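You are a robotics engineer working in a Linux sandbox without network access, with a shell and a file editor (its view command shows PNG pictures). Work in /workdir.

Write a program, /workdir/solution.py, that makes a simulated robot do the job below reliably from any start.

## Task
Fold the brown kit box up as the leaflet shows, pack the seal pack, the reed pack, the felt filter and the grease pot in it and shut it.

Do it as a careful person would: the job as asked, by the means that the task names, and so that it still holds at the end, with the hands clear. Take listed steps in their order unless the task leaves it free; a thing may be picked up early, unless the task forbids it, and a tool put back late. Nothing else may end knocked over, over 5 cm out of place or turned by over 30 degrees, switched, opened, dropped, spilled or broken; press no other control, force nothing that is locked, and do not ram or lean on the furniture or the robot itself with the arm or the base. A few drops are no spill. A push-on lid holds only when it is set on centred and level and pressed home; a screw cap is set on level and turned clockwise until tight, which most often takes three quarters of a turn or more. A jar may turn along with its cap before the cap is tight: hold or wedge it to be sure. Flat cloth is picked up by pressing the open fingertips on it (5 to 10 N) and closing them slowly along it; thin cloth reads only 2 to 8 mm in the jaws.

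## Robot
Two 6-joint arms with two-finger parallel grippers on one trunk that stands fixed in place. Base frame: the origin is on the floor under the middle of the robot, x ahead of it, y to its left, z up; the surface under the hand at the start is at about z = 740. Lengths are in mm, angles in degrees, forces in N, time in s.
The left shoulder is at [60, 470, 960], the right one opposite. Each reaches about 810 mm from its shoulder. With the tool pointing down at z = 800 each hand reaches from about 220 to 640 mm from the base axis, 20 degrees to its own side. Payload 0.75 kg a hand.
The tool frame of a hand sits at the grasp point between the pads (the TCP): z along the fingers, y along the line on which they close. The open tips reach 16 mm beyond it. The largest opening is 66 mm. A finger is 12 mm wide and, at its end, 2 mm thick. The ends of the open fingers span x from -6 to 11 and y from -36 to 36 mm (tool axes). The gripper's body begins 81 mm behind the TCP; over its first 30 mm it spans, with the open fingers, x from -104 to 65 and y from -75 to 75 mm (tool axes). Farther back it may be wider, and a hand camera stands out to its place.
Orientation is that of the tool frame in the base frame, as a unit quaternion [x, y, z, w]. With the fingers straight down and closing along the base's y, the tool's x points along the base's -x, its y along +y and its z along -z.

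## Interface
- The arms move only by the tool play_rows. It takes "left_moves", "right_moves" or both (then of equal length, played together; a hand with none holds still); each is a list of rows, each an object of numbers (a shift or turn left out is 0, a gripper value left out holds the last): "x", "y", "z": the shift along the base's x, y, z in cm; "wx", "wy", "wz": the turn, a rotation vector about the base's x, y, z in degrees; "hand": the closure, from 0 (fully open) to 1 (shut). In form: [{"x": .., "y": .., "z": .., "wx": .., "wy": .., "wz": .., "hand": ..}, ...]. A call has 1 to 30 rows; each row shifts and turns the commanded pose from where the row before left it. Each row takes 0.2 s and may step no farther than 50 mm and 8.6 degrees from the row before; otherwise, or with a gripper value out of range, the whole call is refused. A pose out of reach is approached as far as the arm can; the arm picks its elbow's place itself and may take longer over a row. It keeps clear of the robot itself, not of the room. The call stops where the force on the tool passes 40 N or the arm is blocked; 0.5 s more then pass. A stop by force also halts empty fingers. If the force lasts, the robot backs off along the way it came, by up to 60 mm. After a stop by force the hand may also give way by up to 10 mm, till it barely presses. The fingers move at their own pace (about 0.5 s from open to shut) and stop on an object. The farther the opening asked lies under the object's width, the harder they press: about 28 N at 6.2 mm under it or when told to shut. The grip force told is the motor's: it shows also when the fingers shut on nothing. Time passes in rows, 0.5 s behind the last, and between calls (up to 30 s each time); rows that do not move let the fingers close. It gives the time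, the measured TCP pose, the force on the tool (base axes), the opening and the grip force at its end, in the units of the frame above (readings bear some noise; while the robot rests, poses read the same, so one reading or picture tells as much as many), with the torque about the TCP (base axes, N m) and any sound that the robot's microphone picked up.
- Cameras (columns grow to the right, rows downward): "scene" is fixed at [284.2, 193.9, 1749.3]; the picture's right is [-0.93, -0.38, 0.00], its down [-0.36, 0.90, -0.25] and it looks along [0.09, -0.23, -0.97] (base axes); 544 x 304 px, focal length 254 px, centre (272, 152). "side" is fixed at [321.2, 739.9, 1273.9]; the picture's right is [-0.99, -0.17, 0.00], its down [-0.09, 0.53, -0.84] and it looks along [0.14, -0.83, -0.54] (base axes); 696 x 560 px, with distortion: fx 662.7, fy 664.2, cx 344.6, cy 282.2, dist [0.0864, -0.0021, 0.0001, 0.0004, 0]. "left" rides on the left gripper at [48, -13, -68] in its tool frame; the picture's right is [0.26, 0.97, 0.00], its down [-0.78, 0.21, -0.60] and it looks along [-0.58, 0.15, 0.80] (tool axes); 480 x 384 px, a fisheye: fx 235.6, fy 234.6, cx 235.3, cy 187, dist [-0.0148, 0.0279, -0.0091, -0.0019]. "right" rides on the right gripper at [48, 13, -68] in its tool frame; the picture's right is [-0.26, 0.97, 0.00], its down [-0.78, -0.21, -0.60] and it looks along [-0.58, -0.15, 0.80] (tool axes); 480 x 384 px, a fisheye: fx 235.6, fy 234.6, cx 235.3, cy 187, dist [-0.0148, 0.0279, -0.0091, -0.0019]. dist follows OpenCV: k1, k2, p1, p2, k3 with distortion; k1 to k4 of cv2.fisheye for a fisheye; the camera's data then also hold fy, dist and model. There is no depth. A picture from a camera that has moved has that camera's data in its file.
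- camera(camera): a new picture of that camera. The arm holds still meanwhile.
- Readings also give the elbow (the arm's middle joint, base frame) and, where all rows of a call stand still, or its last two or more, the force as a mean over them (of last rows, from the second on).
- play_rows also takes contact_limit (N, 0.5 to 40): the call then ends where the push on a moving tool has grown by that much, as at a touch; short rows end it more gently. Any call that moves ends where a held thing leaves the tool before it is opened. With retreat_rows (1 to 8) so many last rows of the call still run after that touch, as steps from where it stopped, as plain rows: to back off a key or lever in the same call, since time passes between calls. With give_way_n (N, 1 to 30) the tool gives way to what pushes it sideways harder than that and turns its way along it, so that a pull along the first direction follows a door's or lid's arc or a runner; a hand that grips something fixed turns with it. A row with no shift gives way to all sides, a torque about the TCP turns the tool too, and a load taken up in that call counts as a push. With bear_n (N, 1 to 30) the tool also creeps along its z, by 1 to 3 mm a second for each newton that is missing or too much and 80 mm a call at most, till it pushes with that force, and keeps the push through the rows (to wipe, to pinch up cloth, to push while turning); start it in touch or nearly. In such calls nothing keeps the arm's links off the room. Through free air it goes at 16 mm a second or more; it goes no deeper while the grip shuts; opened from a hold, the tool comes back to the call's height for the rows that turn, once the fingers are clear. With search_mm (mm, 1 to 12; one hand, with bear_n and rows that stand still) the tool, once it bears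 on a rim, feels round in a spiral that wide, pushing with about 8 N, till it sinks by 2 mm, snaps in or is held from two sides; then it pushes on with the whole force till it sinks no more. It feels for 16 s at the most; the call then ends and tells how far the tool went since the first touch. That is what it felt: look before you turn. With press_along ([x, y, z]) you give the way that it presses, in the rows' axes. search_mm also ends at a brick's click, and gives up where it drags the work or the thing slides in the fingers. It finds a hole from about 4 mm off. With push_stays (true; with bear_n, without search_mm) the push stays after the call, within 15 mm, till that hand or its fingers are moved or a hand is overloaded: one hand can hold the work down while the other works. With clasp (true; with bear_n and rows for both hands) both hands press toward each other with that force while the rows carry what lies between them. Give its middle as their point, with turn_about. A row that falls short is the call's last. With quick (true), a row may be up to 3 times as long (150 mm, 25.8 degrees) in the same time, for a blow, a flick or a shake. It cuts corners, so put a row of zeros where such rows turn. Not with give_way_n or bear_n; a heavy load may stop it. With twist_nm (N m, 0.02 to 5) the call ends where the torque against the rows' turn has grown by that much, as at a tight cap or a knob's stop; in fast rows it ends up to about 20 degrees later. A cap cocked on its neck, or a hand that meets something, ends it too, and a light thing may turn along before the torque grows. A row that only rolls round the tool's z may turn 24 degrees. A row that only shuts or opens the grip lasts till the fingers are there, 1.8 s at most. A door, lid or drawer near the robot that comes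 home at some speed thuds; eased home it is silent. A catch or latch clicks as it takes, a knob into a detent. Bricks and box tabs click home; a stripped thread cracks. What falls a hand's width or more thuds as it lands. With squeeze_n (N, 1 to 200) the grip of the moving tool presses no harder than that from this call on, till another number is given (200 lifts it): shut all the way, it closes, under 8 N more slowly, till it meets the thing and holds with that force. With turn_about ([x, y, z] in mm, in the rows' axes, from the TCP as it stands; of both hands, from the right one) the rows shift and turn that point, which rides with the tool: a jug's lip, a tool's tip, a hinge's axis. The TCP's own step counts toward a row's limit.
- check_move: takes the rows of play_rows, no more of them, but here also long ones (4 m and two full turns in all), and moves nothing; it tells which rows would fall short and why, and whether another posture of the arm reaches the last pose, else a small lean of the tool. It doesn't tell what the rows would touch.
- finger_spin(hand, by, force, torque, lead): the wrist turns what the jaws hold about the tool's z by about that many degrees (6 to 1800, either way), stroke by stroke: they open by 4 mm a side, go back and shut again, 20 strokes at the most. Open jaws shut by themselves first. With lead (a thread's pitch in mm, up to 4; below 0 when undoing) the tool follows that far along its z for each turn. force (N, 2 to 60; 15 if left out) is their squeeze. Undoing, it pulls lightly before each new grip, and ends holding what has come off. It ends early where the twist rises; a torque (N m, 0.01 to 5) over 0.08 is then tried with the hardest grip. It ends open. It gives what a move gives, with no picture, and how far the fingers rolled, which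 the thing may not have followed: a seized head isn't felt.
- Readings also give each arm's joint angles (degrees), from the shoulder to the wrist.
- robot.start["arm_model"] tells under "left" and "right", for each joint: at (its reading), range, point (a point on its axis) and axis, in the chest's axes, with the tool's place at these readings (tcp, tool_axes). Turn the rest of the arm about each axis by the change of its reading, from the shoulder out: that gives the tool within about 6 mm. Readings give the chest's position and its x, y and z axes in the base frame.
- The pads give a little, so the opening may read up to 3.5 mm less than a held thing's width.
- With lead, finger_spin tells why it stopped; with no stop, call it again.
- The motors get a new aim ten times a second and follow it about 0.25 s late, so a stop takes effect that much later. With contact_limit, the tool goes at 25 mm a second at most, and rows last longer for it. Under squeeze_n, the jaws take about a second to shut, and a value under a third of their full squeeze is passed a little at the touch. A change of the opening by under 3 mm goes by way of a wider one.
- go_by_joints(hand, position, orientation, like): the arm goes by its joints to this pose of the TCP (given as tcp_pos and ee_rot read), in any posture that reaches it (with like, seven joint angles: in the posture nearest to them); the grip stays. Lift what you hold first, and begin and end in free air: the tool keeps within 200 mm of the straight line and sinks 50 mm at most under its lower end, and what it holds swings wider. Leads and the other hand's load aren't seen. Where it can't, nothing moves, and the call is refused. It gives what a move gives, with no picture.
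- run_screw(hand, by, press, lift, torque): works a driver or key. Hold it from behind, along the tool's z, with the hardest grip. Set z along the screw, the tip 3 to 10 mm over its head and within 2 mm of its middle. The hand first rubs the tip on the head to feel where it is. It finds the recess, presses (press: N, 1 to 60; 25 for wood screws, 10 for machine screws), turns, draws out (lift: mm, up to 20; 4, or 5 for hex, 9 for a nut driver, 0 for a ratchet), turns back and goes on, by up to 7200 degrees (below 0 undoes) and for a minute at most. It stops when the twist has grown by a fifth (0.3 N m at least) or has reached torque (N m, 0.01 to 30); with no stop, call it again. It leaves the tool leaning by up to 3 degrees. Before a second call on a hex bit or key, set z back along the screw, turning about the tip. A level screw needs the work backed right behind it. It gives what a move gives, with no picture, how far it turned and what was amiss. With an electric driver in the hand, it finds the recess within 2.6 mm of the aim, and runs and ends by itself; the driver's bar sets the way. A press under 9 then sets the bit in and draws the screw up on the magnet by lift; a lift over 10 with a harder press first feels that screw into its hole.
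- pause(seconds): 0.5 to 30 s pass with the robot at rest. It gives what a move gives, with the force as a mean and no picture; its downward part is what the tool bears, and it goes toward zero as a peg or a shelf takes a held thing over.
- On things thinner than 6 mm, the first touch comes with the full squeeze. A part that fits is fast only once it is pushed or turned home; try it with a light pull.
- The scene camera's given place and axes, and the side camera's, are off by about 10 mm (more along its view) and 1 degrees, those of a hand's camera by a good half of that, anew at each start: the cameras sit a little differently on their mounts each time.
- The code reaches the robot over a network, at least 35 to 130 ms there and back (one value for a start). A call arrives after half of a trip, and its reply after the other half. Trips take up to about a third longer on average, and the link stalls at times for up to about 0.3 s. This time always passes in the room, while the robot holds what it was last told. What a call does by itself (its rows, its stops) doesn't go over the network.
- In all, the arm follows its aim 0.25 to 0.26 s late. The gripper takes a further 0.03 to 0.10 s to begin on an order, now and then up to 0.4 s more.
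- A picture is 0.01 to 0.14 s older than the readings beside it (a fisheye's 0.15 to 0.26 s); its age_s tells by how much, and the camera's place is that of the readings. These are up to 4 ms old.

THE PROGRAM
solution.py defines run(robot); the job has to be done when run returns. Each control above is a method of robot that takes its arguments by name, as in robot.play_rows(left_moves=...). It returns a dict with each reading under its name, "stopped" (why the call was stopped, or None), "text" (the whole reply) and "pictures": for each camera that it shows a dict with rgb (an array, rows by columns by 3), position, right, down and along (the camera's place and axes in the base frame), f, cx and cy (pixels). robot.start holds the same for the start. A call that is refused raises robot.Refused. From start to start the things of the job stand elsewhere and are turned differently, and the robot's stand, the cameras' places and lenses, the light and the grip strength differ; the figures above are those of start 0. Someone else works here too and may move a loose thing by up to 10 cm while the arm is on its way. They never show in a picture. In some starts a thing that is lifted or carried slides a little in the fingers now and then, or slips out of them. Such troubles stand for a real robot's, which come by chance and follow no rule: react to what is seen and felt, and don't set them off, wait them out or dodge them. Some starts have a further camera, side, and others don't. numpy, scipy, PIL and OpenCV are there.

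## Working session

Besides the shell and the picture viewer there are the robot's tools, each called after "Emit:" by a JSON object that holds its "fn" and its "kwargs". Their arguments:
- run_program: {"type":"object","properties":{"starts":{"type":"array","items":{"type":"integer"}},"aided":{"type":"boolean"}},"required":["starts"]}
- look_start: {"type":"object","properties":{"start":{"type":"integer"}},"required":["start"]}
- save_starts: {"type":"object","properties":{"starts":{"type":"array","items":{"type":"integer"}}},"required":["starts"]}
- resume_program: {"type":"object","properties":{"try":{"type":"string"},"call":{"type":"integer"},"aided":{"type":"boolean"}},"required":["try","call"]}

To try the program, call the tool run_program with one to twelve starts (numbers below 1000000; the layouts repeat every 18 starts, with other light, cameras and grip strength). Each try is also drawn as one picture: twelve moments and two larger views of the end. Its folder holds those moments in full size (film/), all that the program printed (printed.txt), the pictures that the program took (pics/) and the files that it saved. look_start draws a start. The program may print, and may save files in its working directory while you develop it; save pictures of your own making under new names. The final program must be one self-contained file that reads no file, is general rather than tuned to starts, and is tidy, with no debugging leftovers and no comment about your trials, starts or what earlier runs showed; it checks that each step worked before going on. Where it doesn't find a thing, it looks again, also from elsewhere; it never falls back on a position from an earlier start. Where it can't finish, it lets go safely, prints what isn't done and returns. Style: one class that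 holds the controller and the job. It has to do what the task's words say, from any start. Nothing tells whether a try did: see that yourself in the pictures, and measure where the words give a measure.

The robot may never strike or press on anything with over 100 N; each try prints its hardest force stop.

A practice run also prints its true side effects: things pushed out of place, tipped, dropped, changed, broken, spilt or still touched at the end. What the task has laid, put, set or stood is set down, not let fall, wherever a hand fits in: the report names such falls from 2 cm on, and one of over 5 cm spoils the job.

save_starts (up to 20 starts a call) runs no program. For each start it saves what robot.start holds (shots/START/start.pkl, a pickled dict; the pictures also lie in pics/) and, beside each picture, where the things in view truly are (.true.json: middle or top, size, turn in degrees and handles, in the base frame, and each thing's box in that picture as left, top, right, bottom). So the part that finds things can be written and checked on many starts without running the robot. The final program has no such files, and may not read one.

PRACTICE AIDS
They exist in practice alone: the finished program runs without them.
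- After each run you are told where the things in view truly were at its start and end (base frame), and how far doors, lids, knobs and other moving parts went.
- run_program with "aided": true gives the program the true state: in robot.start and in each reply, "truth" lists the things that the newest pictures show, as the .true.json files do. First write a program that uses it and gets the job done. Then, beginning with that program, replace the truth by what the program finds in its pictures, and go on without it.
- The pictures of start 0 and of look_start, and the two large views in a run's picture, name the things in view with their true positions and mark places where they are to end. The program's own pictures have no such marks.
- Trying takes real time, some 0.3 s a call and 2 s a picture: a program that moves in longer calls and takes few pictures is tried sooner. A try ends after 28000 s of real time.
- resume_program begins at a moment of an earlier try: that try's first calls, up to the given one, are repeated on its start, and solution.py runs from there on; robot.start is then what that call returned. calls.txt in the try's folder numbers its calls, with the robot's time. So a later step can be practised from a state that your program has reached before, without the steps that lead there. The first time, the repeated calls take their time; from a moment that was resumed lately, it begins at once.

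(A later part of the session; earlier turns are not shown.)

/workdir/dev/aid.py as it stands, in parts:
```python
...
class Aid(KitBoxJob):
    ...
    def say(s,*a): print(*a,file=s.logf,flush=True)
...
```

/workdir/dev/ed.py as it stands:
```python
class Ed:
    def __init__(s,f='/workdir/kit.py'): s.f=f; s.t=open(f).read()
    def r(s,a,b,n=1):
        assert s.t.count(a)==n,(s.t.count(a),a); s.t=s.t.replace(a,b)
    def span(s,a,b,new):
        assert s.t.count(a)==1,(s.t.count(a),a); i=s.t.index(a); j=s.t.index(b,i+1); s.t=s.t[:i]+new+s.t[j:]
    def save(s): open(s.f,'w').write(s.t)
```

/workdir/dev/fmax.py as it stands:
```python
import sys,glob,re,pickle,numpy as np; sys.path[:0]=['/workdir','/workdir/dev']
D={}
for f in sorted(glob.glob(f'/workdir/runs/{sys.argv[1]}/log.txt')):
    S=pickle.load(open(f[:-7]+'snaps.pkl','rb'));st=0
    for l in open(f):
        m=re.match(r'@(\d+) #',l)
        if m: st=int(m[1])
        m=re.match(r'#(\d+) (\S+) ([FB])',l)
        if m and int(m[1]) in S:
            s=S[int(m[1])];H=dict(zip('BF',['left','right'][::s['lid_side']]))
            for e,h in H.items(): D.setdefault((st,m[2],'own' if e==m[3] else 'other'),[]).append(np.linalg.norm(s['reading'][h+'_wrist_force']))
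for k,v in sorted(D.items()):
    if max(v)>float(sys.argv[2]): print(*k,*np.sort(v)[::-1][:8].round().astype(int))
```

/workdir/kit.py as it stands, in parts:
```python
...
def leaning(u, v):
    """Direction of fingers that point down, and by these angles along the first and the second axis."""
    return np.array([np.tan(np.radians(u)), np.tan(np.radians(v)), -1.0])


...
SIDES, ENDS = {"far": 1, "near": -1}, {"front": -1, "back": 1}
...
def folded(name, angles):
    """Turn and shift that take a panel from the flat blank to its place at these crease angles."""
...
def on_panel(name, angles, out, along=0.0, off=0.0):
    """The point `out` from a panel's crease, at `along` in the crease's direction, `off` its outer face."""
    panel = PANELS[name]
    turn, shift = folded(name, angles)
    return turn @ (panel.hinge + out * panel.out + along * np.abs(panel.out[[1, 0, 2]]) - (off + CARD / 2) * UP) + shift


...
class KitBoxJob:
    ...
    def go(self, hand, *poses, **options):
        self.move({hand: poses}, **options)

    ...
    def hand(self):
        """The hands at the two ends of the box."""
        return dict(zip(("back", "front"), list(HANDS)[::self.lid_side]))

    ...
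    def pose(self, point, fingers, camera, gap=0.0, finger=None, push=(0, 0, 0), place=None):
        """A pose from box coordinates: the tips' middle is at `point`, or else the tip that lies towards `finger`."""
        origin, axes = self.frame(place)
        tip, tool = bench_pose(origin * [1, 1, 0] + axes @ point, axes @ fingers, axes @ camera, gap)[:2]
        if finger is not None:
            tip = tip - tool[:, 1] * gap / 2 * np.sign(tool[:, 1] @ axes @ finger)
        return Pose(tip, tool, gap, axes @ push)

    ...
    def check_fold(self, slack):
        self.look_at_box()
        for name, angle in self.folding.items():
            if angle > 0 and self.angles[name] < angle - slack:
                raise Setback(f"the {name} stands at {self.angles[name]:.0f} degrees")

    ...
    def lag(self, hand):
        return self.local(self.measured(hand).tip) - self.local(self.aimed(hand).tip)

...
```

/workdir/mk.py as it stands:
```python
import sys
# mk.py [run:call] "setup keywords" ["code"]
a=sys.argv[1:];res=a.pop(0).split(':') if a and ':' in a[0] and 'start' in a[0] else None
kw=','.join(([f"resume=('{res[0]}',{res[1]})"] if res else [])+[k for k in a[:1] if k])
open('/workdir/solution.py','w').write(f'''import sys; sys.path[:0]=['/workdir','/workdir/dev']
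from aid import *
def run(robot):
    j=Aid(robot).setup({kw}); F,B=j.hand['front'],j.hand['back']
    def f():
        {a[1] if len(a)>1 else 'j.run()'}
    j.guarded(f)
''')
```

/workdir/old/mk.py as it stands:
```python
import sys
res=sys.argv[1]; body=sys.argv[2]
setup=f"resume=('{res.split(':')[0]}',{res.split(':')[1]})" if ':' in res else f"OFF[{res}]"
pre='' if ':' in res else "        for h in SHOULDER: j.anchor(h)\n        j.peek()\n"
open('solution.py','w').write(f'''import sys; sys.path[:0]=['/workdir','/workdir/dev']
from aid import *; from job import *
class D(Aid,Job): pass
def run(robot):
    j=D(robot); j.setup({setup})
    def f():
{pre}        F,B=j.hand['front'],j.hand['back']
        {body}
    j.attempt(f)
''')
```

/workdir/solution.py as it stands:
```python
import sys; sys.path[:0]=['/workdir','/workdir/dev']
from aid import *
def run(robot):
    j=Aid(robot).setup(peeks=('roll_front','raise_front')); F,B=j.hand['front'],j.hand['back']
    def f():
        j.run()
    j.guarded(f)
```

```bash
cd /workdir; cp kit.py tmp/ctx10/kit2.py; for d in runs/078_*; do echo "== $d"; grep -E "PRINT|@  at|CRASH|LOST|jump" $d/log.txt | cut -c1-170; grep -E "@  box.* wing" $d/log.txt | sed 's/.*\] //' | tr '\n' ';' | cut -c1-250; echo; done
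```

```text
== runs/078_start31
  > jump 88 look_for:1115 seal pack [563. 314. 174.  10.   0.] [585. 335. 174.  10.   0.]
  > jump 105 look_for:1115 reed pack [351. 366. 168.   9.   0.] [348. 398. 168.   9.   0.]
  > jump 125 look_for:1115 felt filter [ 306. -240. -142.   10.    0.] [ 325. -341. -141.   10.    0.]
  > jump 143 look_for:1115 grease pot [ 504. -272. -160.   10.    0.] [ 519. -328. -160.   10.    0.]
  > jump 179 look_at_box:771 brown kit box [422. -20.  10.   1.   0.] [433. -36.   5.   2.   0.]
  > jump 192 look_at_box:771 brown kit box [433. -36.   5.   2.   0.] [445. -51.  -1.   2.   0.]
  > jump 313 look_at_box:771 brown kit box [447. -51.   0.   1.   0.] [428. -68.  -1.   2.   0.]
  > jump 476 look_at_box:771 brown kit box [431. -67.   0.   1.   0.] [379.  -5. -90.   1.   0.]
  > jump 491 check_unmoved:797 seal pack [585. 335. 174.  10.   0.] [355.  24. 180.  80.   0.]
  > jump 512 check_unmoved:797 reed pack [348. 398. 168.   9.   0.] [353. -45. 180.  79.   1.]
  > jump 535 check_unmoved:797 felt filter [ 325. -341. -141.   10.    0.] [ 422.  -47. -141.   83.    1.]
  > jump 549 look_for:1115 grease pot [ 519. -328. -160.   10.    0.] [ 612. -320. -158.   10.    0.]
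  > jump 561 check_unmoved:797 grease pot [ 612. -320. -158.   10.    0.] [ 419.   13. -157.   87.    5.]
  > jump 594 look_at_box:771 brown kit box [380.  -7. -91.   1.   0.] [431. -70.  -1.   1.   0.]
  > jump 594 look_at_box:771 seal pack [352.  22. 180.  13.   0.] [402. -97. -91.  13.   0.]
  > jump 594 look_at_box:771 reed pack [349. -46. 179.  12.   0.] [ 469. -100.  -91.   12.    0.]
  > jump 594 look_at_box:771 felt filter [ 421.  -50. -142.   13.    0.] [474. -29. -52.  13.   0.]
  > jump 594 look_at_box:771 grease pot [ 420.   13. -155.   13.    0.] [411. -30. -66.  13.   0.]
@ PRINT The box is folded, packed and shut.
far wing 105/104;near wing 98/102;back wall 41/41 lid 0/0 near wing 98/89;near wing 97/89;near wing 97/89;back wall 87/88 lid 91/93 flap 88/87 near wing 97/89;

== runs/078_start36
  > jump 88 look_for:1115 seal pack [344. 286. -65.  10.   0.] [341. 339. -65.  10.   0.]
  > jump 106 look_for:1115 reed pack [ 499.  286. -170.    9.    0.] [ 520.  339. -171.    9.    0.]
  > jump 126 look_for:1115 grease pot [ 417. -387. -102.   10.    0.] [ 356. -410. -102.   10.    0.]
@  at fold_side:921 fold_up:896 go:588 move:585 play:570 # 141
@ PRINT Trying to fold up one side: a move was stopped: stopped in row 13 (left hand): the force on the tool passed its limit at 40 N (the readings are from after the sto
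  > jump 197 look_at_box:771 brown kit box [451.  33. 167.   1.   0.] [418.  53. 179.   2.   0.]
@  at fold_wing:1031 fold_up:892 prise:881 engage:873 go:588 move:585 play:570 # 413
@ PRINT Trying to fold the near wing: a move was stopped: stopped in row 7 (right hand): the force on the tool passed its limit at 40 N (the readings are from after the s
@  at fold_wing:1031 fold_up:892 prise:881 engage:873 go:588 move:585 play:570 # 436
@ PRINT Trying to fold the near wing: a move was stopped: stopped in row 7 (right hand): the force on the tool passed its limit at 40 N (the readings are from after the s
  > jump 543 look_at_box:771 brown kit box [429.  65. 180.   1.   0.] [376.  -4. -91.   1.   0.]
  > jump 559 check_unmoved:797 seal pack [341. 339. -65.  10.   0.] [354.  23.  -1.  80.   1.]
  > jump 579 check_unmoved:797 reed pack [ 520.  339. -171.    9.    0.] [352. -45. 180.  79.   3.]
  > jump 602 check_unmoved:797 felt filter [ 575. -433.   25.   10.    0.] [416. -44.  24.  78.   0.]
  > jump 622 check_unmoved:797 grease pot [ 356. -410. -102.   10.    0.] [ 416.   15. -104.   74.    5.]
  > jump 658 look_at_box:771 brown kit box [376.  -5. -91.   1.   0.] [ 428.   64. -180.    1.    0.]
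  > jump 658 look_at_box:771 seal pack [351.  21.  -2.  13.   0.] [454.  91. -89.  13.   0.]
  > jump 658 look_at_box:771 reed pack [350. -45. 179.  12.   0.] [388.  89.  91.  12.   0.]
  > jump 658 look_at_box:771 felt filter [416. -46.  24.  13.   0.] [389.  22. -64.  13.   0.]
  > jump 658 look_at_box:771 grease pot [ 418.   17. -104.   13.    0.] [453.  23. 168.  13.   0.]
@ PRINT The box is folded, packed and shut.
far wing 105/104;near wing 13/0;near wing 12/0;near wing 98/101;back wall 40/41 lid 0/0 near wing 98/89;near wing 97/89;near wing 97/89;back wall 89/nan lid 91/93 flap 88/87 near wing 97/89;

== runs/078_start37
  > jump 77 look_for:1115 seal pack [467. 407.  -3.  10.   0.] [510. 473.   3.  10.   0.]
  > jump 119 look_for:1115 felt filter [ 548. -276.  -87.   10.    0.] [ 568. -308.  -86.   10.    0.]
  > jump 136 look_for:1115 grease pot [ 426. -414.  105.   10.    0.] [ 357. -442.  105.   10.    0.]
  > jump 172 look_at_box:771 brown kit box [398. -40. -23.   1.   0.] [443. -47.  -1.   2.   0.]
  > jump 303 look_at_box:771 brown kit box [444. -49.  -1.   1.   0.] [430. -64.   0.   1.   0.]
  > jump 466 look_at_box:771 brown kit box [431. -62.   0.   1.   0.] [377.   0. -90.   1.   0.]
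  > jump 481 check_unmoved:797 seal pack [510. 474.   3.  10.   0.] [352.  25.   1.  83.   1.]
  > jump 500 check_unmoved:797 reed pack [597. 326.  60.   9.   0.] [351. -42.   0.  82.   1.]
  > jump 523 check_unmoved:797 felt filter [ 568. -308.  -86.   10.    0.] [419. -41. -85.  83.   0.]
  > jump 543 check_unmoved:797 grease pot [ 357. -442.  105.   10.    0.] [416.  18. 104.  83.   6.]
  > jump 576 look_at_box:771 brown kit box [377.  -1. -90.   1.   0.] [427. -65.  -1.   1.   0.]
  > jump 576 look_at_box:771 seal pack [349.  26.   1.  13.   0.] [399. -92.  90.  13.   0.]
  > jump 576 look_at_box:771 reed pack [350. -43.  -1.  12.   0.] [468. -93.  89.  12.   0.]
  > jump 576 look_at_box:771 felt filter [417. -44. -86.  13.   0.] [470. -25.   4.  13.   0.]
  > jump 576 look_at_box:771 grease pot [414.  18. 104.  13.   0.] [ 407.  -28. -167.   13.    0.]
@ PRINT The box is folded, packed and shut.
far wing 105/104;near wing 97/100;

== runs/078_start38
  > jump 88 look_for:1115 reed pack [538. 430. -24.   9.   0.] [553. 477. -24.   9.   0.]
  > jump 108 look_for:1115 felt filter [ 304. -209.  -97.   10.    0.] [ 335. -334.  -97.   10.    0.]
  > jump 126 look_for:1115 grease pot [ 460. -230.  149.   10.    0.] [ 527. -317.  149.   10.    0.]
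  > jump 162 look_at_box:771 brown kit box [423. 137.  16.   1.   0.] [442. -13.   4.   2.   0.]
  > jump 175 look_at_box:771 brown kit box [442. -13.   4.   2.   0.] [446. -48.   1.   2.   0.]
  > jump 297 look_at_box:771 brown kit box [449. -48.   1.   1.   0.] [432. -63.   1.   2.   0.]
@  at fold_wing:1031 fold_up:892 prise:881 engage:873 go:588 move:585 play:570 # 376
@ PRINT Trying to fold the near wing: a move was stopped: stopped in row 7 (left hand): the force on the tool passed its limit at 40 N (the readings are from after the st
@  at fold_wing:1031 fold_up:892 prise:881 engage:873 go:588 move:585 play:570 # 399
@ PRINT Trying to fold the near wing: a move was stopped: stopped in row 7 (left hand): the force on the tool passed its limit at 40 N (the readings are from after the st
@  at fold_wing:1031 fold_up:893 engage:873 go:588 move:585 play:570 # 428
@ PRINT Trying to fold the near wing: a move was stopped: stopped in row 7 (left hand): the force on the tool passed its limit at 40 N (the readings are from after the st
  > jump 535 look_at_box:771 brown kit box [430. -68.   1.   1.   0.] [379.   6. -89.   1.   0.]
  > jump 550 check_unmoved:797 seal pack [637. 420.  41.  10.   0.] [353.  37.   2.  80.   1.]
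  > jump 569 check_unmoved:797 reed pack [553. 477. -24.   9.   0.] [355. -32.   1.  79.   0.]
  > jump 592 check_unmoved:797 felt filter [ 335. -334.  -97.   10.    0.] [424. -34. -97.  84.   0.]
  > jump 611 check_unmoved:797 grease pot [ 527. -317.  149.   10.    0.] [420.  26. 151.  86.   7.]
  > jump 644 look_at_box:771 brown kit box [379.   6. -89.   1.   0.] [434. -63.   0.   1.   0.]
  > jump 644 look_at_box:771 seal pack [351.  35.   1.  13.   0.] [403. -90.  90.  13.   0.]
  > jump 644 look_at_box:771 reed pack [353. -33.   1.  12.   0.] [472. -89.  90.  12.   0.]
  > jump 644 look_at_box:771 felt filter [421. -33. -97.  13.   0.] [474. -21.  -8.  13.   0.]
  > jump 644 look_at_box:771 grease pot [417.  27. 151.  13.   0.] [ 413.  -24. -121.   13.    0.]
@ PRINT The box is folded, packed and shut.
far wing 105/104;near wing 11/0;near wing 24/0;near wing 16/7;near wing 98/100;back wall 40/40 lid -0/0 near wing 97/90;

== runs/078_start39
  > jump 88 look_for:1115 reed pack [347. 329.  14.   9.   0.] [329. 369.  14.   9.   0.]
  > jump 108 look_for:1115 felt filter [ 335. -308.  102.   10.    0.] [ 337. -338.  102.   10.    0.]
@  at fold_side:921 fold_up:896 go:588 move:585 play:570 # 123
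@ PRINT Trying to fold up one side: a move was stopped: stopped in row 15 (right hand): the force on the tool passed its limit at 40 N (the readings are from after the st
  > jump 179 look_at_box:771 brown kit box [432. -56.  20.   1.   0.] [415. -58.   0.   1.   0.]
@  at fold_wing:1031 fold_up:893 engage:873 go:588 move:585 play:570 # 387
@ PRINT Trying to fold the near wing: a move was stopped: stopped in row 7 (left hand): the force on the tool passed its limit at 40 N (the readings are from after the st
@  at fold_wing:1031 fold_up:892 prise:881 engage:873 go:588 move:585 play:570 # 410
@ PRINT Trying to fold the near wing: a move was stopped: stopped in row 7 (left hand): the force on the tool passed its limit at 40 N (the readings are from after the st
  > jump 517 look_at_box:771 brown kit box [424. -66.   0.   1.   0.] [374.  -1. -90.   1.   0.]
  > jump 532 check_unmoved:797 seal pack [586. 332. 160.  10.   0.] [350.  26. 179.  81.   0.]
  > jump 552 check_unmoved:797 reed pack [329. 369.  14.   9.   0.] [348. -42.   0.  77.   0.]
  > jump 575 check_unmoved:797 felt filter [ 337. -338.  102.   10.    0.] [417. -41. 103.  83.   0.]
  > jump 594 check_unmoved:797 grease pot [ 501. -331.  -69.   10.    0.] [415.  20. -68.  84.   6.]
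  > jump 627 look_at_box:771 brown kit box [374.  -2. -90.   1.   0.] [429. -65.  -2.   1.   0.]
  > jump 627 look_at_box:771 seal pack [346.  25. 179.  13.   0.] [401. -91. -92.  13.   0.]
  > jump 627 look_at_box:771 reed pack [345. -43.  -1.  12.   0.] [469. -94.  88.  12.   0.]
  > jump 627 look_at_box:771 felt filter [413. -42. 102.  13.   0.] [ 470.  -28. -169.   13.    0.]
  > jump 627 look_at_box:771 grease pot [411.  19. -68.  13.   0.] [409. -27.  20.  13.   0.]
@ PRINT The box is folded, packed and shut.
far wing 105/104;near wing 19/7;near wing 16/7;near wing 98/100;back wall 37/41 lid 5/0 near wing 98/90;near wing 98/90;near wing 98/90;back wall 88/88 lid 93/93 flap 89/86 near wing 98/90;

== runs/078_start41
  > jump 89 look_for:1115 reed pack [360. 333. 130.   9.   0.] [334. 370. 130.   9.   0.]
  > jump 109 look_for:1115 grease pot [ 436. -301.  111.   10.    0.] [ 344. -335.  111.   10.    0.]
  > jump 144 look_at_box:771 brown kit box [411. -28. -21.   1.   0.] [447. -52.  -1.   2.   0.]
  > jump 293 look_at_box:771 brown kit box [449. -53.  -1.   2.   0.] [432. -65.   0.   2.   0.]
  > jump 456 look_at_box:771 brown kit box [434. -64.  -1.   1.   0.] [381.  -1. -90.   1.   0.]
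  > jump 471 check_unmoved:797 seal pack [407. 456.  -9.  10.   0.] [356.  29.   0.  81.   0.]
  > jump 493 check_unmoved:797 reed pack [334. 370. 130.   9.   0.] [ 357.  -39. -180.   76.    1.]
  > jump 516 check_unmoved:797 felt filter [ 503. -375. -106.   10.    0.] [ 423.  -42. -104.   84.    0.]
  > jump 535 check_unmoved:797 grease pot [ 344. -335.  111.   10.    0.] [422.  17. 109.  83.   6.]
  > jump 568 look_at_box:771 brown kit box [380.  -2. -90.   1.   0.] [431. -67.  -1.   1.   0.]
  > jump 568 look_at_box:771 seal pack [357.  26.   0.  13.   0.] [402. -90.  89.  13.   0.]
  > jump 568 look_at_box:771 reed pack [357. -42. 180.  12.   0.] [470. -91. -91.  12.   0.]
  > jump 568 look_at_box:771 felt filter [ 421.  -44. -105.   13.    0.] [473. -27. -15.  13.   0.]
  > jump 568 look_at_box:771 grease pot [418.  17. 109.  13.   0.] [ 412.  -30. -161.   13.    0.]
@ PRINT The box is folded, packed and shut.
far wing 106/104;near wing 98/103;back wall 41/41 lid -0/0 near wing 98/90;near wing 97/90;near wing 97/90;back wall 87/88 lid 92/93 flap 88/87 near wing 97/90;

== runs/078_start44
  > jump 89 look_for:1115 seal pack [693. 309. 128.  10.   0.] [583. 389. 128.  10.   0.]
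  > jump 110 look_for:1115 felt filter [ 444. -274.   49.   10.    0.] [ 531. -331.   50.   10.    0.]
  > jump 127 look_for:1115 grease pot [ 439. -389.  123.   10.    0.] [ 366. -439.  124.   10.    0.]
  > jump 167 look_at_box:771 brown kit box [451. -11.  -6.   1.   0.] [421. -51.   0.   2.   0.]
  > jump 298 look_at_box:771 brown kit box [423. -49.   1.   1.   0.] [433. -63.   1.   2.   0.]
@  at fold_wing:1031 fold_up:892 prise:881 engage:873 go:588 move:585 play:570 # 377
@ PRINT Trying to fold the near wing: a move was stopped: stopped in row 7 (left hand): the force on the tool passed its limit at 40 N (the readings are from after the st
  > jump 484 look_at_box:771 brown kit box [433. -63.   1.   1.   0.] [379.   0. -89.   1.   0.]
  > jump 499 check_unmoved:797 seal pack [583. 389. 128.  10.   0.] [ 355.   26. -180.   81.    0.]
  > jump 519 check_unmoved:797 reed pack [278. 417.  49.   9.   0.] [356. -42.   1.  80.   8.]
  > jump 542 check_unmoved:797 felt filter [ 531. -331.   50.   10.    0.] [422. -39.  50.  83.   0.]
  > jump 562 check_unmoved:797 grease pot [ 366. -439.  124.   10.    0.] [420.  20. 124.  82.   6.]
  > jump 595 look_at_box:771 brown kit box [379.  -1. -89.   1.   0.] [433. -61.   0.   1.   0.]
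  > jump 595 look_at_box:771 seal pack [ 353.   27. -180.   13.    0.] [405. -87. -90.  13.   0.]
  > jump 595 look_at_box:771 reed pack [353. -41.   0.  12.   0.] [473. -87.  90.  12.   0.]
  > jump 595 look_at_box:771 felt filter [420. -41.  50.  13.   0.] [474. -20. 140.  13.   0.]
  > jump 595 look_at_box:771 grease pot [418.  21. 126.  13.   0.] [ 412.  -22. -145.   13.    0.]
@ PRINT The box is folded, packed and shut.
far wing 106/104;near wing 10/0;near wing 98/100;back wall 40/40 lid 0/0 near wing 98/89;near wing 97/89;near wing 97/89;back wall 88/nan lid 90/93 flap 88/87 near wing 97/90;

== runs/078_start45
  > jump 88 look_for:1115 reed pack [ 418.  416. -150.    9.    0.] [ 381.  459. -150.    9.    0.]
  > jump 122 look_at_box:771 brown kit box [458. -42.  -4.   1.   0.] [427. -57.  -1.   2.   0.]
  > jump 405 look_at_box:771 brown kit box [430. -60.  -1.   1.   0.] [384.   2. -89.   1.   0.]
  > jump 420 check_unmoved:797 seal pack [570. 359.  47.  10.   0.] [360.  27.   1.  81.   0.]
  > jump 440 check_unmoved:797 reed pack [ 381.  459. -150.    9.    0.] [ 360.  -38. -179.   79.    1.]
  > jump 463 check_unmoved:797 felt filter [ 558. -342.   20.   10.    0.] [428. -35.  21.  82.   1.]
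  > jump 483 check_unmoved:797 grease pot [ 337. -329.  101.   10.    0.] [425.  23. 102.  82.   8.]
  > jump 516 look_at_box:771 brown kit box [384.   1. -89.   1.   0.] [438. -63.   0.   1.   0.]
  > jump 516 look_at_box:771 seal pack [357.  30.   1.  13.   0.] [408. -89.  92.  13.   0.]
  > jump 516 look_at_box:771 reed pack [ 357.  -39. -179.   12.    0.] [477. -89. -90.  12.   0.]
  > jump 516 look_at_box:771 felt filter [426. -36.  22.  13.   0.] [476. -20. 110.  13.   0.]
  > jump 516 look_at_box:771 grease pot [423.  23. 102.  13.   0.] [ 417.  -21. -169.   13.    0.]
@ PRINT The box is folded, packed and shut.
far wing 105/104;near wing 98/101;back wall 40/40 lid 0/0 near wing 98/89;near wing 98/89;near wing 98/89;back wall 88/nan lid 90/92 flap 88/87 near wing 98/89;

== runs/078_start46
  > jump 108 look_at_box:771 brown kit box [428. -29.  24.   1.   0.] [444. -40.  11.   2.   0.]
  > jump 245 look_at_box:771 brown kit box [456. -46.   1.   1.   0.] [438. -60.   1.   1.   0.]
@  at fold_wing:1031 fold_up:892 prise:881 engage:873 go:588 move:585 play:570 # 324
@ PRINT Trying to fold the near wing: a move was stopped: stopped in row 7 (left hand): the force on the tool passed its limit at 42 N (the readings are from after the st
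  > jump 432 look_at_box:771 brown kit box [437. -63.   0.   1.   0.] [385.   5. -89.   1.   0.]
  > jump 448 check_unmoved:797 seal pack [417. 460. 147.  10.   0.] [ 362.   34. -180.   81.    1.]
  > jump 468 check_unmoved:797 reed pack [ 291.  384. -127.    9.    0.] [ 360.  -33. -179.   78.    5.]
  > jump 491 check_unmoved:797 felt filter [ 620. -365.  -68.   10.    0.] [428. -31. -68.  81.   1.]
  > jump 510 check_unmoved:797 grease pot [ 550. -355.  -17.   10.    0.] [425.  27. -17.  80.   7.]
  > jump 543 look_at_box:771 brown kit box [385.   6. -89.   1.   0.] [438. -57.   1.   1.   0.]
  > jump 543 look_at_box:771 seal pack [ 358.   34. -179.   13.    0.] [409. -83. -90.  13.   0.]
  > jump 543 look_at_box:771 reed pack [ 361.  -33. -179.   12.    0.] [477. -82. -90.  12.   0.]
  > jump 543 look_at_box:771 felt filter [426. -32. -68.  13.   0.] [476. -17.  21.  13.   0.]
  > jump 543 look_at_box:771 grease pot [422.  28. -14.  13.   0.] [416. -19.  75.  13.   0.]
@ PRINT The box is folded, packed and shut.
far wing 102/104;near wing 19/0;near wing 98/101;back wall 40/40 lid -0/0 near wing 98/90;near wing 98/90;near wing 98/90;back wall 88/nan lid 91/92 flap 88/87 near wing 98/90;

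== runs/078_start47
  > jump 88 look_for:1115 reed pack [444. 372. -78.   9.   0.] [476. 464. -77.   9.   0.]
  > jump 108 look_for:1115 grease pot [ 707. -245. -163.   10.    0.] [ 588. -374.  167.   10.    0.]
  > jump 266 look_at_box:771 brown kit box [444. -39.   0.   1.   0.] [431. -62.   1.   2.   0.]
  > jump 439 look_at_box:771 brown kit box [432. -61.   1.   1.   0.] [378.   2. -88.   1.   0.]
  > jump 454 check_unmoved:797 seal pack [582. 465.  66.  10.   0.] [352.  30.   2.  80.   0.]
  > jump 475 check_unmoved:797 reed pack [476. 464. -77.   9.   0.] [354. -37.   2.  79.   1.]
  > jump 493 look_for:1115 felt filter [ 494. -325.  -32.   10.    0.] [ 535. -267.  -31.   10.    0.]
  > jump 509 check_unmoved:797 felt filter [ 535. -267.  -31.   10.    0.] [420. -34. -30.  80.   0.]
  > jump 529 check_unmoved:797 grease pot [ 588. -374.  167.   10.    0.] [418.  25. 168.  79.   6.]
  > jump 562 look_at_box:771 brown kit box [378.   2. -88.   1.   0.] [429. -60.   1.   1.   0.]
  > jump 562 look_at_box:771 seal pack [350.  31.   2.  13.   0.] [400. -88.  91.  13.   0.]
  > jump 562 look_at_box:771 reed pack [352. -39.   2.  12.   0.] [469. -87.  91.  12.   0.]
  > jump 562 look_at_box:771 felt filter [418. -35. -30.  13.   0.] [466. -21.  59.  13.   0.]
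  > jump 562 look_at_box:771 grease pot [417.  26. 168.  13.   0.] [ 406.  -21. -102.   13.    0.]
@ PRINT The box is folded, packed and shut.
far wing 106/104;near wing 98/99;back wall 40/41 lid -0/0 near wing 98/89;near wing 97/89;near wing 97/89;back wall 87/nan lid 91/93 flap 88/87 near wing 97/89;

== runs/078_start48
  > jump 88 look_for:1115 seal pack [ 495.  354. -125.   10.    0.] [ 530.  357. -125.   10.    0.]
  > jump 108 look_for:1115 felt filter [ 459. -431.   19.   10.    0.] [ 497. -437.   20.   10.    0.]
  > jump 143 look_at_box:771 brown kit box [ 409.  -28. -171.    1.    0.] [ 448.   49. -180.    1.    0.]
  > jump 267 look_at_box:771 brown kit box [450.  49. 180.   1.   0.] [434.  67. 180.   2.   0.]
@  at fold_wing:1031 fold_up:892 prise:881 engage:873 go:588 move:585 play:570 # 346
@ PRINT Trying to fold the near wing: a move was stopped: stopped in row 7 (right hand): the force on the tool passed its limit at 40 N (the readings are from after the s
@  at fold_wing:1031 fold_up:892 prise:881 engage:873 go:588 move:585 play:570 # 369
@ PRINT Trying to fold the near wing: a move was stopped: stopped in row 7 (right hand): the force on the tool passed its limit at 40 N (the readings are from after the s
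@  at fold_wing:1031 fold_up:892 prise:881 engage:873 go:588 move:585 play:570 # 392
@ PRINT Trying to fold the near wing: a move was stopped: stopped in row 7 (right hand): the force on the tool passed its limit at 40 N (the readings are from after the s
@  at fold_wing:1031 fold_up:893 engage:873 go:588 move:585 play:570 # 421
@ PRINT Trying to fold the near wing: a move was stopped: stopped in row 7 (right hand): the force on the tool passed its limit at 40 N (the readings are from after the s
  > jump 529 look_at_box:771 brown kit box [434.  68. 180.   1.   0.] [380.   4. -91.   1.   0.]
  > jump 544 check_unmoved:797 seal pack [ 530.  357. -125.   10.    0.] [355.  32. 179.  83.   0.]
  > jump 563 check_unmoved:797 reed pack [653. 356. -38.   9.   0.] [354. -35. 179.  81.   5.]
  > jump 586 check_unmoved:797 felt filter [ 497. -437.   20.   10.    0.] [422. -37.  20.  80.   1.]
  > jump 606 check_unmoved:797 grease pot [ 387. -447.   -8.   10.    0.] [421.  24. -10.  80.   6.]
  > jump 642 look_at_box:771 brown kit box [381.   3. -91.   1.   0.] [ 432.   67. -180.    1.    0.]
  > jump 642 look_at_box:771 seal pack [352.  33. 178.  13.   0.] [461. 104.  90.  13.   0.]
  > jump 642 look_at_box:771 reed pack [353. -36. 178.  12.   0.] [392.  95.  90.  12.   0.]
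  > jump 642 look_at_box:771 felt filter [420. -39.  20.  13.   0.] [391.  27. -68.  13.   0.]
  > jump 642 look_at_box:771 grease pot [420.  25.  -9.  13.   0.] [456.  29. -98.  13.   0.]
@ PRINT The box is folded, packed and shut.
far wing 105/104;near wing 27/0;near wing 25/0;near wing 31/0;near wing 19/7;near wing 98/101;back wall 41/41 lid 1/0 near wing 98/89;near wing 97/89;near wing 97/89;back wall 88/88 lid 91/93 flap 88/87 near wing 97/89;

== runs/078_start53
  > jump 87 look_for:1115 seal pack [ 544.  427. -100.   10.    0.] [ 560.  459. -100.   10.    0.]
  > jump 104 look_for:1115 reed pack [ 349.  318. -174.    9.    0.] [ 333.  387. -174.    9.    0.]
  > jump 124 look_for:1115 grease pot [ 319. -215.   -9.   10.    0.] [ 333. -335.   -8.   10.    0.]
  > jump 158 look_at_box:771 brown kit box [490.  47. -12.   1.   0.] [423. -55.   0.   2.   0.]
  > jump 468 look_at_box:771 brown kit box [431. -57.   1.   1.   0.] [379.   1. -90.   1.   0.]
  > jump 478 look_for:1115 seal pack [ 560.  459. -100.   10.    0.] [ 512.  520. -102.   10.    0.]
  > jump 490 check_unmoved:797 seal pack [ 512.  520. -102.   10.    0.] [ 355.   28. -179.   83.    1.]
  > jump 510 check_unmoved:797 reed pack [ 333.  387. -174.    9.    0.] [ 356.  -40. -180.   82.    0.]
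  > jump 533 check_unmoved:797 felt filter [ 566. -299. -101.   10.    0.] [ 422.  -38. -101.   82.    0.]
  > jump 553 check_unmoved:797 grease pot [ 333. -335.   -8.   10.    0.] [420.  20.  -8.  81.   6.]
  > jump 586 look_at_box:771 brown kit box [378.   0. -90.   1.   0.] [437. -62.  -1.   1.   0.]
  > jump 586 look_at_box:771 seal pack [ 349.   30. -179.   13.    0.] [405. -90. -85.  13.   0.]
  > jump 586 look_at_box:771 reed pack [ 351.  -39. -180.   12.    0.] [475. -90. -90.  12.   0.]
  > jump 586 look_at_box:771 felt filter [ 416.  -40. -102.   13.    0.] [477. -24. -12.  13.   0.]
  > jump 586 look_at_box:771 grease pot [416.  20.  -8.  13.   0.] [417. -24.  81.  13.   0.]
@ PRINT The box is folded, packed and shut.
far wing 107/104;near wing 98/100;back wall 40/40 lid 0/0 near wing 98/89;near wing 97/89;near wing 97/89;back wall 87/nan lid 91/93 flap 88/86 near wing 97/89;
```

```bash
cd /workdir && cat > Q <<'E'
#!/bin/bash
# short outcome of each try of a run
for d in runs/$1_*; do echo "${d##*_start}: $(grep -E 'PRINT|@  at|CRASH|LOST' $d/log.txt | sed -E 's/@ PRINT //; s/Trying to //; s/a move was stopped: stopped in //; s/: the force on the tool passed its limit//; s/\(the readings.*//; s/ go:.*#/ #/; s/@  at //; s/The box is folded.*/DONE/' | cut -c1-110 | tr '\n' ';')"; done
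E
chmod +x Q; ./T 078 48 336 347; ./T 078 48 410 450 'engage|prise|fold_up|hold'; ./T 078 37 325 385 'engage|prise|fold_up|hold'; python3 dev/fmax.py '078*' 30 | head -40
```

```text
@10 #336 818s fold the near wing
#337 travel:632 B [-100 300 90] e [-0.1 0.5 0.2] f [5 -4 -0] g65.7
#339 travel:632 F [20 174 89] e [-0.3 -0.2 -0.5] f [-10 -15 2] g0.0
#340 travel:634 F [20 173 76] e [-0.2 -0.5 0.6] f [3 3 3] g0.0
#342 hold:815 F [20 176 6] e [-0 1.8 1.2] f [13 8 21] g0.0
#343 travel:632 B [-106 226 92] e [1 -0.7 1.6] f [-5 7 2] g65.7
#344 travel:634 B [-108 229 31] e [-0.5 1.5 0.7] f [3 -1 3] g65.7
#345 engage:870 B [-109 228 5] e [-1.3 1.1 -0 ] f [3 -2 7] g65.7
 range right [46.5 25.7 118.5 8.3 20.6 135 ] [47.7 26.9 120.1 8.9 20.9 136.8]
#346 engage:873 B [-99 226 5] e [0 0 0] f [1 0 6] g66.0
 ** ['FORCE right row 7
@ at fold_wing:1031 fold_up:892 prise:881 engage:873 go:588 move:585 play:570 # 346
@ PRINT Trying to fold the near wing: a move was stopped: FORCE right row 7
#347 let_go:496 F [11 158 25] e [-2.3 -0.8 -5.2] f [11 16 -5] g0.0
#412 hold:815 F [19 175 6] e [-0.7 1.2 1 ] f [2 -7 21] g0.0
#415 engage:870 B [-108 227 5] e [-0.6 -0.3 -0.4] f [2 -2 11] g66.0
#416 engage:873 B [-98 225 5] e [-0.9 -2.3 2.5] f [-22 8 13] g66.0
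#418 prise:882 B [-93 225 24] e [-0.8 -1.8 -2.2] f [-18 2 -6] g66.0
#419 prise:884 B [-108 227 26] e [1.1 0.2 -1.8] f [6 -6 -5] g66.0
#420 engage:870 B [-108 227 4] e [-1 -0.3 -0.7] f [-3 3 8] g66.0
#421 engage:873 B [-99 225 5] e [0 0 0] f [3 -2 -0] g65.7
@ at fold_wing:1031 fold_up:893 engage:873 go:588 move:585 play:570 # 421
#441 hold:815 F [19 176 6] e [-0.6 2.4 0.9] f [2 -5 20] g0.0
#444 engage:870 B [-108 227 5] e [-0.9 0.2 0.1] f [1 -2 10] g66.0
#445 engage:873 B [-97 226 5] e [-0.2 -1.1 2.5] f [-20 7 12] g66.0
#447 prise:882 B [-90 226 25] e [2.2 -0.8 -1.4] f [-14 3 -4] g66.0
#448 prise:884 B [-107 227 26] e [2 0.3 -1.3] f [7 -6 -5] g66.0
#449 engage:870 B [-108 228 5] e [-0.8 0.5 -0.2] f [-4 5 12] g66.0
#450 engage:873 B [-96 226 5] e [3.4 -1.5 3 ] f [-15 7 10] g66.0
#351 hold:815 F [-20 174 5] e [0.4 -0 -0.3] f [0 8 20] g0.0
#354 engage:870 B [107 227 7] e [-0.4 0.5 1.6] f [-17 9 10] g64.5
#355 engage:873 B [99 228 7] e [2.1 1.4 2.6] f [28 -5 -1] g66.0
#357 prise:882 B [94 230 27] e [1.6 3.3 -1.1] f [26 -5 -4] g66.0
#358 prise:884 B [108 227 28] e [-0.9 -0.2 0.1] f [-14 6 2] g65.5
#359 engage:870 B [108 228 6] e [1.1 0.8 1.3] f [-0 1 7] g65.0
#360 engage:873 B [98 228 7] e [-1.1 0.7 2.9] f [19 -1 0] g66.0
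#361 fold_up:896 B [21 228 15] e [-1.3 0.8 -0.5] f [5 -2 6] g66.0
#363 fold_up:900 B [67 227 86] e [-1.9 0.4 -0.7] f [-2 1 -6] g65.5
#378 hold:815 F [21 173 5] e [1.2 -0.8 -0.2] f [4 -4 21] g0.0
#381 engage:870 B [-110 226 5] e [-2.5 -0.9 -0.2] f [1 0 17] g65.8
#382 engage:873 B [-97 225 6] e [-0.2 -2.4 3.4] f [-21 8 14] g66.0
#384 prise:882 B [-93 226 23] e [-1 -1.4 -3.5] f [-16 -1 -7] g66.0
#385 prise:884 B [-110 227 26] e [-0.5 -0.4 -1.7] f [7 -6 -5] g65.8
2 engage:873 own 39 36 35 34 34 31 30 29
2 fold_up:896 own 31 30 28 26 25 24 24 23
3 engage:873 own 33 33 32 31 30 30 29 29
6 engage:873 own 35 33 31 30 30 30 30 29
9 engage:873 own 31 28 26 25 25 22 22 22
10 engage:873 own 35 32 32 31 31 30 30 29
10 hold:815 own 31 30 30 30 30 29 29 27
11 engage:873 own 33 32 32 31 30 29 29 28
```

```bash
cd /workdir && cat > dev/x5.py <<'E'
from aid import *
def eng(j,side='near'):
    s=SIDES[side];hand=j.hand['back']
    at = partial(j.at_edge, f'{side} wing', 227, [leaning(-7 * s, -18 - 7 * s), leaning(-7 * s, -22 - 3 * s)], -V,beyond=-2)
    height = np.clip(j.lag(hand)[2] - 0.5, -1, 3);j.say('height',height)
    j.go(hand, at(below=-height - 1, beyond=8))
    for t in (1/3,2/3,1): j.go(hand,at(0,3*t,-9*t,below=3*t-1-height,beyond=8-10*t))
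    for push in (3,-9),(8,-9),(16,-2): j.go(hand,at(0,*push,below=2-height))
E
python3 mk.py 078_start48:345 "" "import x5; x5.eng(j)"; ./T 078 36 127 143; ./T 078 39 112 124 'hold|engage|prise|fold'; grep -A1 -B1 -h "range" runs/078_start3[69]/log.txt | grep range | head -5
```

```text
#128 travel:632 B [1 1 90] e [0.8 0.9 0.3] f [-7 13 1] g0.0
#129 travel:634 B [1 1 76] e [1.3 0.7 0.6] f [2 -3 4] g0.0
#131 hold:815 B [0 1 6] e [0.5 0.7 0.7] f [1 8 24] g0.0
#132 travel:632 F [-120 -39 90] e [-0.1 -0.5 -0.1] f [-8 -5 2] g66.1
#133 travel:634 F [-122 -37 30] e [-1.9 1.2 0.2] f [3 0 4] g66.1
#134 engage:870 F [-123 -38 7] e [-2.7 0.5 2.4] f [-12 -11 17] g66.1
#135 engage:873 F [-113 -37 7] e [-2.7 1.3 2 ] f [-29 -11 18] g66.1
#137 prise:882 F [-108 -38 28] e [-3.5 1.1 -4.9] f [-21 -3 -4] g66.1
#138 prise:884 F [-121 -38 31] e [1 1 -0.6] f [8 5 -5] g66.1
#139 engage:870 F [-121 -36 7] e [-0.9 2.1 2.5] f [-7 -7 12] g66.1
#140 engage:873 F [-111 -37 7] e [1.1 1.4 2.4] f [-20 -7 10] g66.1
 range left [-39.9 33 86.1 -59.9 30.8 -84 ] [-34.7 42.8 107.9 -44.7 43.1 -69.6]
#141 fold_up:896 F [-99 -35 36] e [0 0 0] f [3 2 -0] g66.1
 ** ['FORCE left row 13
@ at fold_side:921 fold_up:896 go:588 move:585 play:570 # 141
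@ PRINT Trying to fold up one side: a move was stopped: FORCE left row 13
#142 let_go:496 F [-101 -50 59] e [-2 -0.5 -3.3] f [9 5 -5] g66.1
#143 let_go:496 B [-3 17 28] e [-1.4 1.3 -3.8] f [6 -13 -5] g0.0
#113 hold:815 B [-1 -2 4] e [-1.2 -2.3 -0.7] f [6 1 20] g0.0
#116 engage:870 F [-119 -36 7] e [1.2 2.7 2.2] f [-8 -4 11] g66.0
#117 engage:873 F [-112 -36 7] e [-2.2 2.6 2.1] f [-33 -10 17] g66.0
#119 prise:882 F [-107 -36 27] e [-3 2.3 -5.6] f [-20 -2 -4] g66.0
#120 prise:884 F [-120 -36 29] e [1.6 2.9 -2.4] f [8 3 -6] g65.8
#121 engage:870 F [-118 -35 7] e [2.2 3.7 2.3] f [-6 -5 13] g66.0
#122 engage:873 F [-111 -35 7] e [1.4 3.3 2.4] f [-20 -4 11] g66.0
#123 fold_up:896 F [-93 -34 38] e [0 0 0] f [3 1 -1] g66.0
@ at fold_side:921 fold_up:896 go:588 move:585 play:570 # 123
@ PRINT Trying to fold up one side: a move was stopped: FORCE right row 15
  range left [-39.9  33.   86.1 -59.9  30.8 -84. ] [-34.7  42.8 107.9 -44.7  43.1 -69.6]
  range right [ 47.   25.6 118.4   6.8  22.3 135. ] [ 48.2  26.8 119.9   7.5  22.7 136.8]
  range right [ 47.2  25.7 118.3   6.7  22.3 135.5] [ 48.4  26.9 119.8   7.3  22.7 137.2]
  range right [33.8 30.7 90.9 41.6 35.7 50.5] [ 37.4  40.7 113.2  56.4  47.2  66.1]
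  range left [ -49.9   25.6  119.3   -4.8   20.9 -136.4] [ -48.9   26.6  120.5   -4.2   21.1 -134.9]
```

Emit:
{"fn": "resume_program", "kwargs": {"try": "078_start48", "call": 345, "aided": true}}

```text
start 48: the program ran to its end; ended at 847 s after 7 calls; force stops 0; side effects: kit box lid is still touched; kit box right dust is still touched; picture: runs/079_start48/film.png
truly, at the start (base frame, mm): brown kit box middle [409.0, -28.0, 741.0], turned -171.0 degrees; seal pack middle [495.0, 354.0, 750.0], turned -125.0 degrees; brown kit box inside top [409.0, -30.0, 743.0], turned -171.0 degrees; reed pack middle [653.0, 356.0, 749.0], turned -38.0 degrees; felt filter middle [459.0, -431.0, 750.0], turned 19.0 degrees; grease pot middle [387.0, -447.0, 750.0], turned -8.0 degrees; brown kit box right lid wing middle [337.0, -257.0, 741.0], turned to 0.0 degrees (shut 90.0, open 0.0); brown kit box right back ear middle [309.0, -153.0, 741.0], turned to 0.0 degrees (shut 90.0, open 0.0); brown kit box back wall middle [426.0, -135.0, 741.0], turned to -0.0 degrees (shut 90.0, open 0.0); brown kit box lid middle [442.0, -237.0, 741.0], turned to 0.0 degrees (shut 90.0, open 0.0); brown kit box wall top middle [388.0, 108.0, 741.0], turned to -0.0 degrees (shut 90.0, open 0.0); brown kit box inner wall middle [383.0, 137.0, 741.0], turned to -0.0 degrees (shut 90.0, open 0.0); brown kit box front wall middle [392.0, 79.0, 741.0], turned to -0.0 degrees (shut 90.0, open 0.0); brown kit box right front ear middle [276.0, 59.0, 741.0], turned to -0.0 degrees (shut 90.0, open 0.0); brown kit box lid flap middle [458.0, -334.0, 741.0], turned to 0.0 degrees (shut 90.0, open 0.0); brown kit box right side middle [292.0, -47.0, 741.0], turned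 to 0.0 degrees (shut 90.0, open 0.0)
truly, at the end (base frame, mm): brown kit box middle [435.0, 65.0, 742.0], turned 179.0 degrees; seal pack middle [530.0, 357.0, 750.0], turned -125.0 degrees; brown kit box inside top [435.0, 64.0, 743.0], turned 179.0 degrees; reed pack middle [653.0, 356.0, 749.0], turned -38.0 degrees; felt filter middle [497.0, -437.0, 750.0], turned 20.0 degrees; grease pot middle [387.0, -447.0, 750.0], turned -8.0 degrees; brown kit box right lid wing middle [322.0, -147.0, 742.0], turned to 0.2 degrees (shut 90.0, open 0.0); brown kit box lid middle [429.0, -146.0, 741.0], turned to 0.1 degrees (shut 90.0, open 0.0); brown kit box back wall middle [432.0, -43.0, 741.0], turned to -0.1 degrees (shut 90.0, open 0.0); brown kit box left lid wing middle [511.0, -151.0, 761.0], turned to 103.6 degrees (shut 90.0, open 0.0); brown kit box left back ear middle [494.0, -17.0, 767.0], turned to 84.8 degrees (shut 90.0, open 0.0); brown kit box right back ear middle [371.0, -13.0, 767.0], turned to 87.6 degrees (shut 90.0, open 0.0); brown kit box lid flap middle [427.0, -244.0, 741.0], turned to 0.1 degrees (shut 90.0, open 0.0); brown kit box left side middle [525.0, 63.0, 768.0], turned to 91.4 degrees (shut 90.0, open 0.0); brown kit box right side middle [344.0, 68.0, 768.0], turned to 91.4 degrees (shut 90.0, open 0.0); brown kit box inner wall middle [437.0, 140.0, 768.0], turned to 89.9 degrees (shut 90.0, open 0.0)
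truly, parts that move: brown kit box right lid wing turns from 90 (shut) to 0 (open) degrees: 0 at the start, 0 to 0.2 on the way, 0.2 at the end; brown kit box right back ear turns from 90 (shut) to 0 (open) degrees: 0 at the start, -41.8 to 147 on the way, 87.6 at the end; brown kit box back wall turns from 90 (shut) to 0 (open) degrees: -0 at the start, -1.4 to 0.2 on the way, -0.1 at the end; brown kit box lid turns from 90 (shut) to 0 (open) degrees: 0 at the start, -0.1 to 0.1 on the way, 0.1 at the end; brown kit box wall top turns from 90 (shut) to 0 (open) degrees: -0 at the start, -0 to 96.8 on the way, 89.4 at the end; brown kit box inner wall turns from 90 (shut) to 0 (open) degrees: -0 at the start, -0 to 109.3 on the way, 89.9 at the end; brown kit box front wall turns from 90 (shut) to 0 (open) degrees: -0 at the start, -0 to 90.8 on the way, 89.5 at the end; brown kit box right front ear turns from 90 (shut) to 0 (open) degrees: -0 at the start, -41.9 to 144.1 on the way, 89.6 at the end
```

```bash
cd /workdir && cat runs/079_start48/log.txt | cut -c1-250
```

```text
height -0.5373499843263971
#346 - B [-109.  229.    5.] e [-1.9  1.7 -0.9] f [-0.  1.  2.] g65.4
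#347 - B [-106.  227.    5.] e [-1.6  0.2  0.9] f [-9.  6.  4.] g66.0
#348 - B [-105.  227.    5.] e [-4.2  0.1  1.5] f [-14.   9.  12.] g66.0
#349 - B [-105.  227.    4.] e [-7.7  0.3  1.8] f [-18.  13.  19.] g66.0
#350 - B [-105.  227.    5.] e [-7.4 -0.1  2.1] f [-18.  12.  19.] g66.0
#351 - B [-103.  227.    4.] e [-5.6 -0.3  1.8] f [-19.  10.  18.] g66.0
#352 - B [-98. 226.   5.] e [-1.  -0.5  2.5] f [-24.  10.  15.] g66.0
@ end 352 847.1 1
```

```bash
cd /workdir && for r in 059 060 073; do for d in runs/${r}_*; do echo -n "$d "; grep -E "@  box.*\] (far|near) wing" $d/log.txt | sed 's/.*\] //' | head -2 | tr '\n' ';' | cut -c1-60; grep -c "Trying to shut" $d/log.txt; done | paste -s -d' \n' | grep wing | head -12; done; grep -n "upto=1[56][0-9], press=[0-9]*, dwell" tmp/ctx*/*.py old/*.py 2>/dev/null | cut -c1-150 | head
```

```text
runs/060_start20 far wing 99/94;near wing 92/92; 0
runs/060_start22 far wing 89/84;near wing 23/13; 7
runs/060_start23 far wing 95/91;near wing 90/94; 0
runs/060_start27 far wing 92/92;near wing 90/91; 0
runs/060_start30 far wing 91/88;near wing 26/1; 0
runs/060_start31 0 runs/060_start32 far wing 95/93;near wing 21/0;
runs/073_start22 far wing 106/103;near wing 12/0; 0
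runs/073_start24 far wing 107/104;near wing 98/99; 0
runs/073_start25 far wing 106/104;near wing 98/102; 0
runs/073_start31 0 runs/073_start32 far wing 106/104;near wing 98/102;
0 runs/073_start33 far wing 108/104;near wing 100/103;
tmp/ctx10/kit2.py:921:            self.fold_up(self.hand[end], f"{side} side", edge(side, end), upto=153, press=20, dwell=20)
tmp/ctx10/kit2.py:1031:        self.fold_up(self.hand["back"], name, at, upto=166, press=10, dwell=20)
tmp/ctx10/kit_wip.py:922:            self.fold_up(self.hand[end], f"{side} side", edge(side, end), upto=153, press=20, dwell=20)
tmp/ctx10/kit_wip.py:1043:        self.fold_up(self.hand["back"], name, at, upto=166, press=10, dwell=20)
tmp/ctx6/job.py:62:    def fold_up(self, hand, name, along, fingers, camera, upto=153, press=20, dwell=20):
tmp/ctx6/kit1.py:865:            self.fold_up(self.hand[end], f"{side} side", edge(side, end), upto=153, press=20, dwell=20)
tmp/ctx6/kit1.py:949:        self.fold_up(self.hand["back"], name, at, upto=153, press=7, dwell=20)
tmp/ctx7/kit0.py:899:            self.fold_up(self.hand[end], f"{side} side", edge(side, end), upto=153, press=20, dwell=20)
tmp/ctx7/kit0.py:983:        self.fold_up(self.hand["back"], name, at, upto=153, press=7, dwell=20)
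tmp/ctx9/kit1.py:918:            self.fold_up(self.hand[end], f"{side} side", edge(side, end), upto=153, press=20, dwell=20)
```

```bash
cd /workdir && python3 - <<'E'
import sys; sys.path.insert(0,'dev')
from ed import Ed
e=Ed()
e.r('pushes = (3, -9), (3, -9), (preload / 2, -9), (preload, -2)','pushes = (3, -8), (3, -8), (4, -6), *np.linspace((5, -3), (preload, -2), 5)')
e.r('np.interp(a, [30, 70], [13, 0]), 4,','np.interp(a, [15, 50], [13, 0]), 4,')
e.r('upto=166, press=10','upto=160, press=9')
e.r('self.folding = {name: 98}','self.folding = {name: 97}')
e.r('self.check_fold(7)','self.check_fold(6)')
e.r('''            point = on_panel("near wing", {"back wall": angle, "near wing": 96}, 30, 197, -1.5)
            return self.pose(point, leaning(0, np.interp(angle, [0, 68], [-15, 8])), -V, gap)
''','''            point = partial(on_panel, "near wing", {"back wall": angle, "near wing": 95}, 30, 197)
            along_wing = np.eye(3) - np.outer(point(1) - point(0), point(1) - point(0))
            return self.pose(point(-1.5), along_wing @ leaning(0, np.interp(angle, [0, 68], [-15, 8])), along_wing @ -V, gap)
''')
e.save()
E
cat /tmp/s3.py; time python3 /tmp/s3.py 3 | tail -3; grep -E '!!|PRINT' /tmp/s3.log | cut -c1-150
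```

```text
import sys; sys.path[:0]=['/workdir/dev']
from tr import *
n=int(sys.argv[1]);j=new(n,log=f'/tmp/s{n}.log');j.guarded(j.run)
@ PRINT The box is folded, packed and shut.
real	2m5.673s
user	2m5.576s
sys	0m0.111s
```

```bash
cd /workdir && python3 mk.py ""; cp kit.py tmp/ctx10/kit3.py
```

```text
(no output)
```

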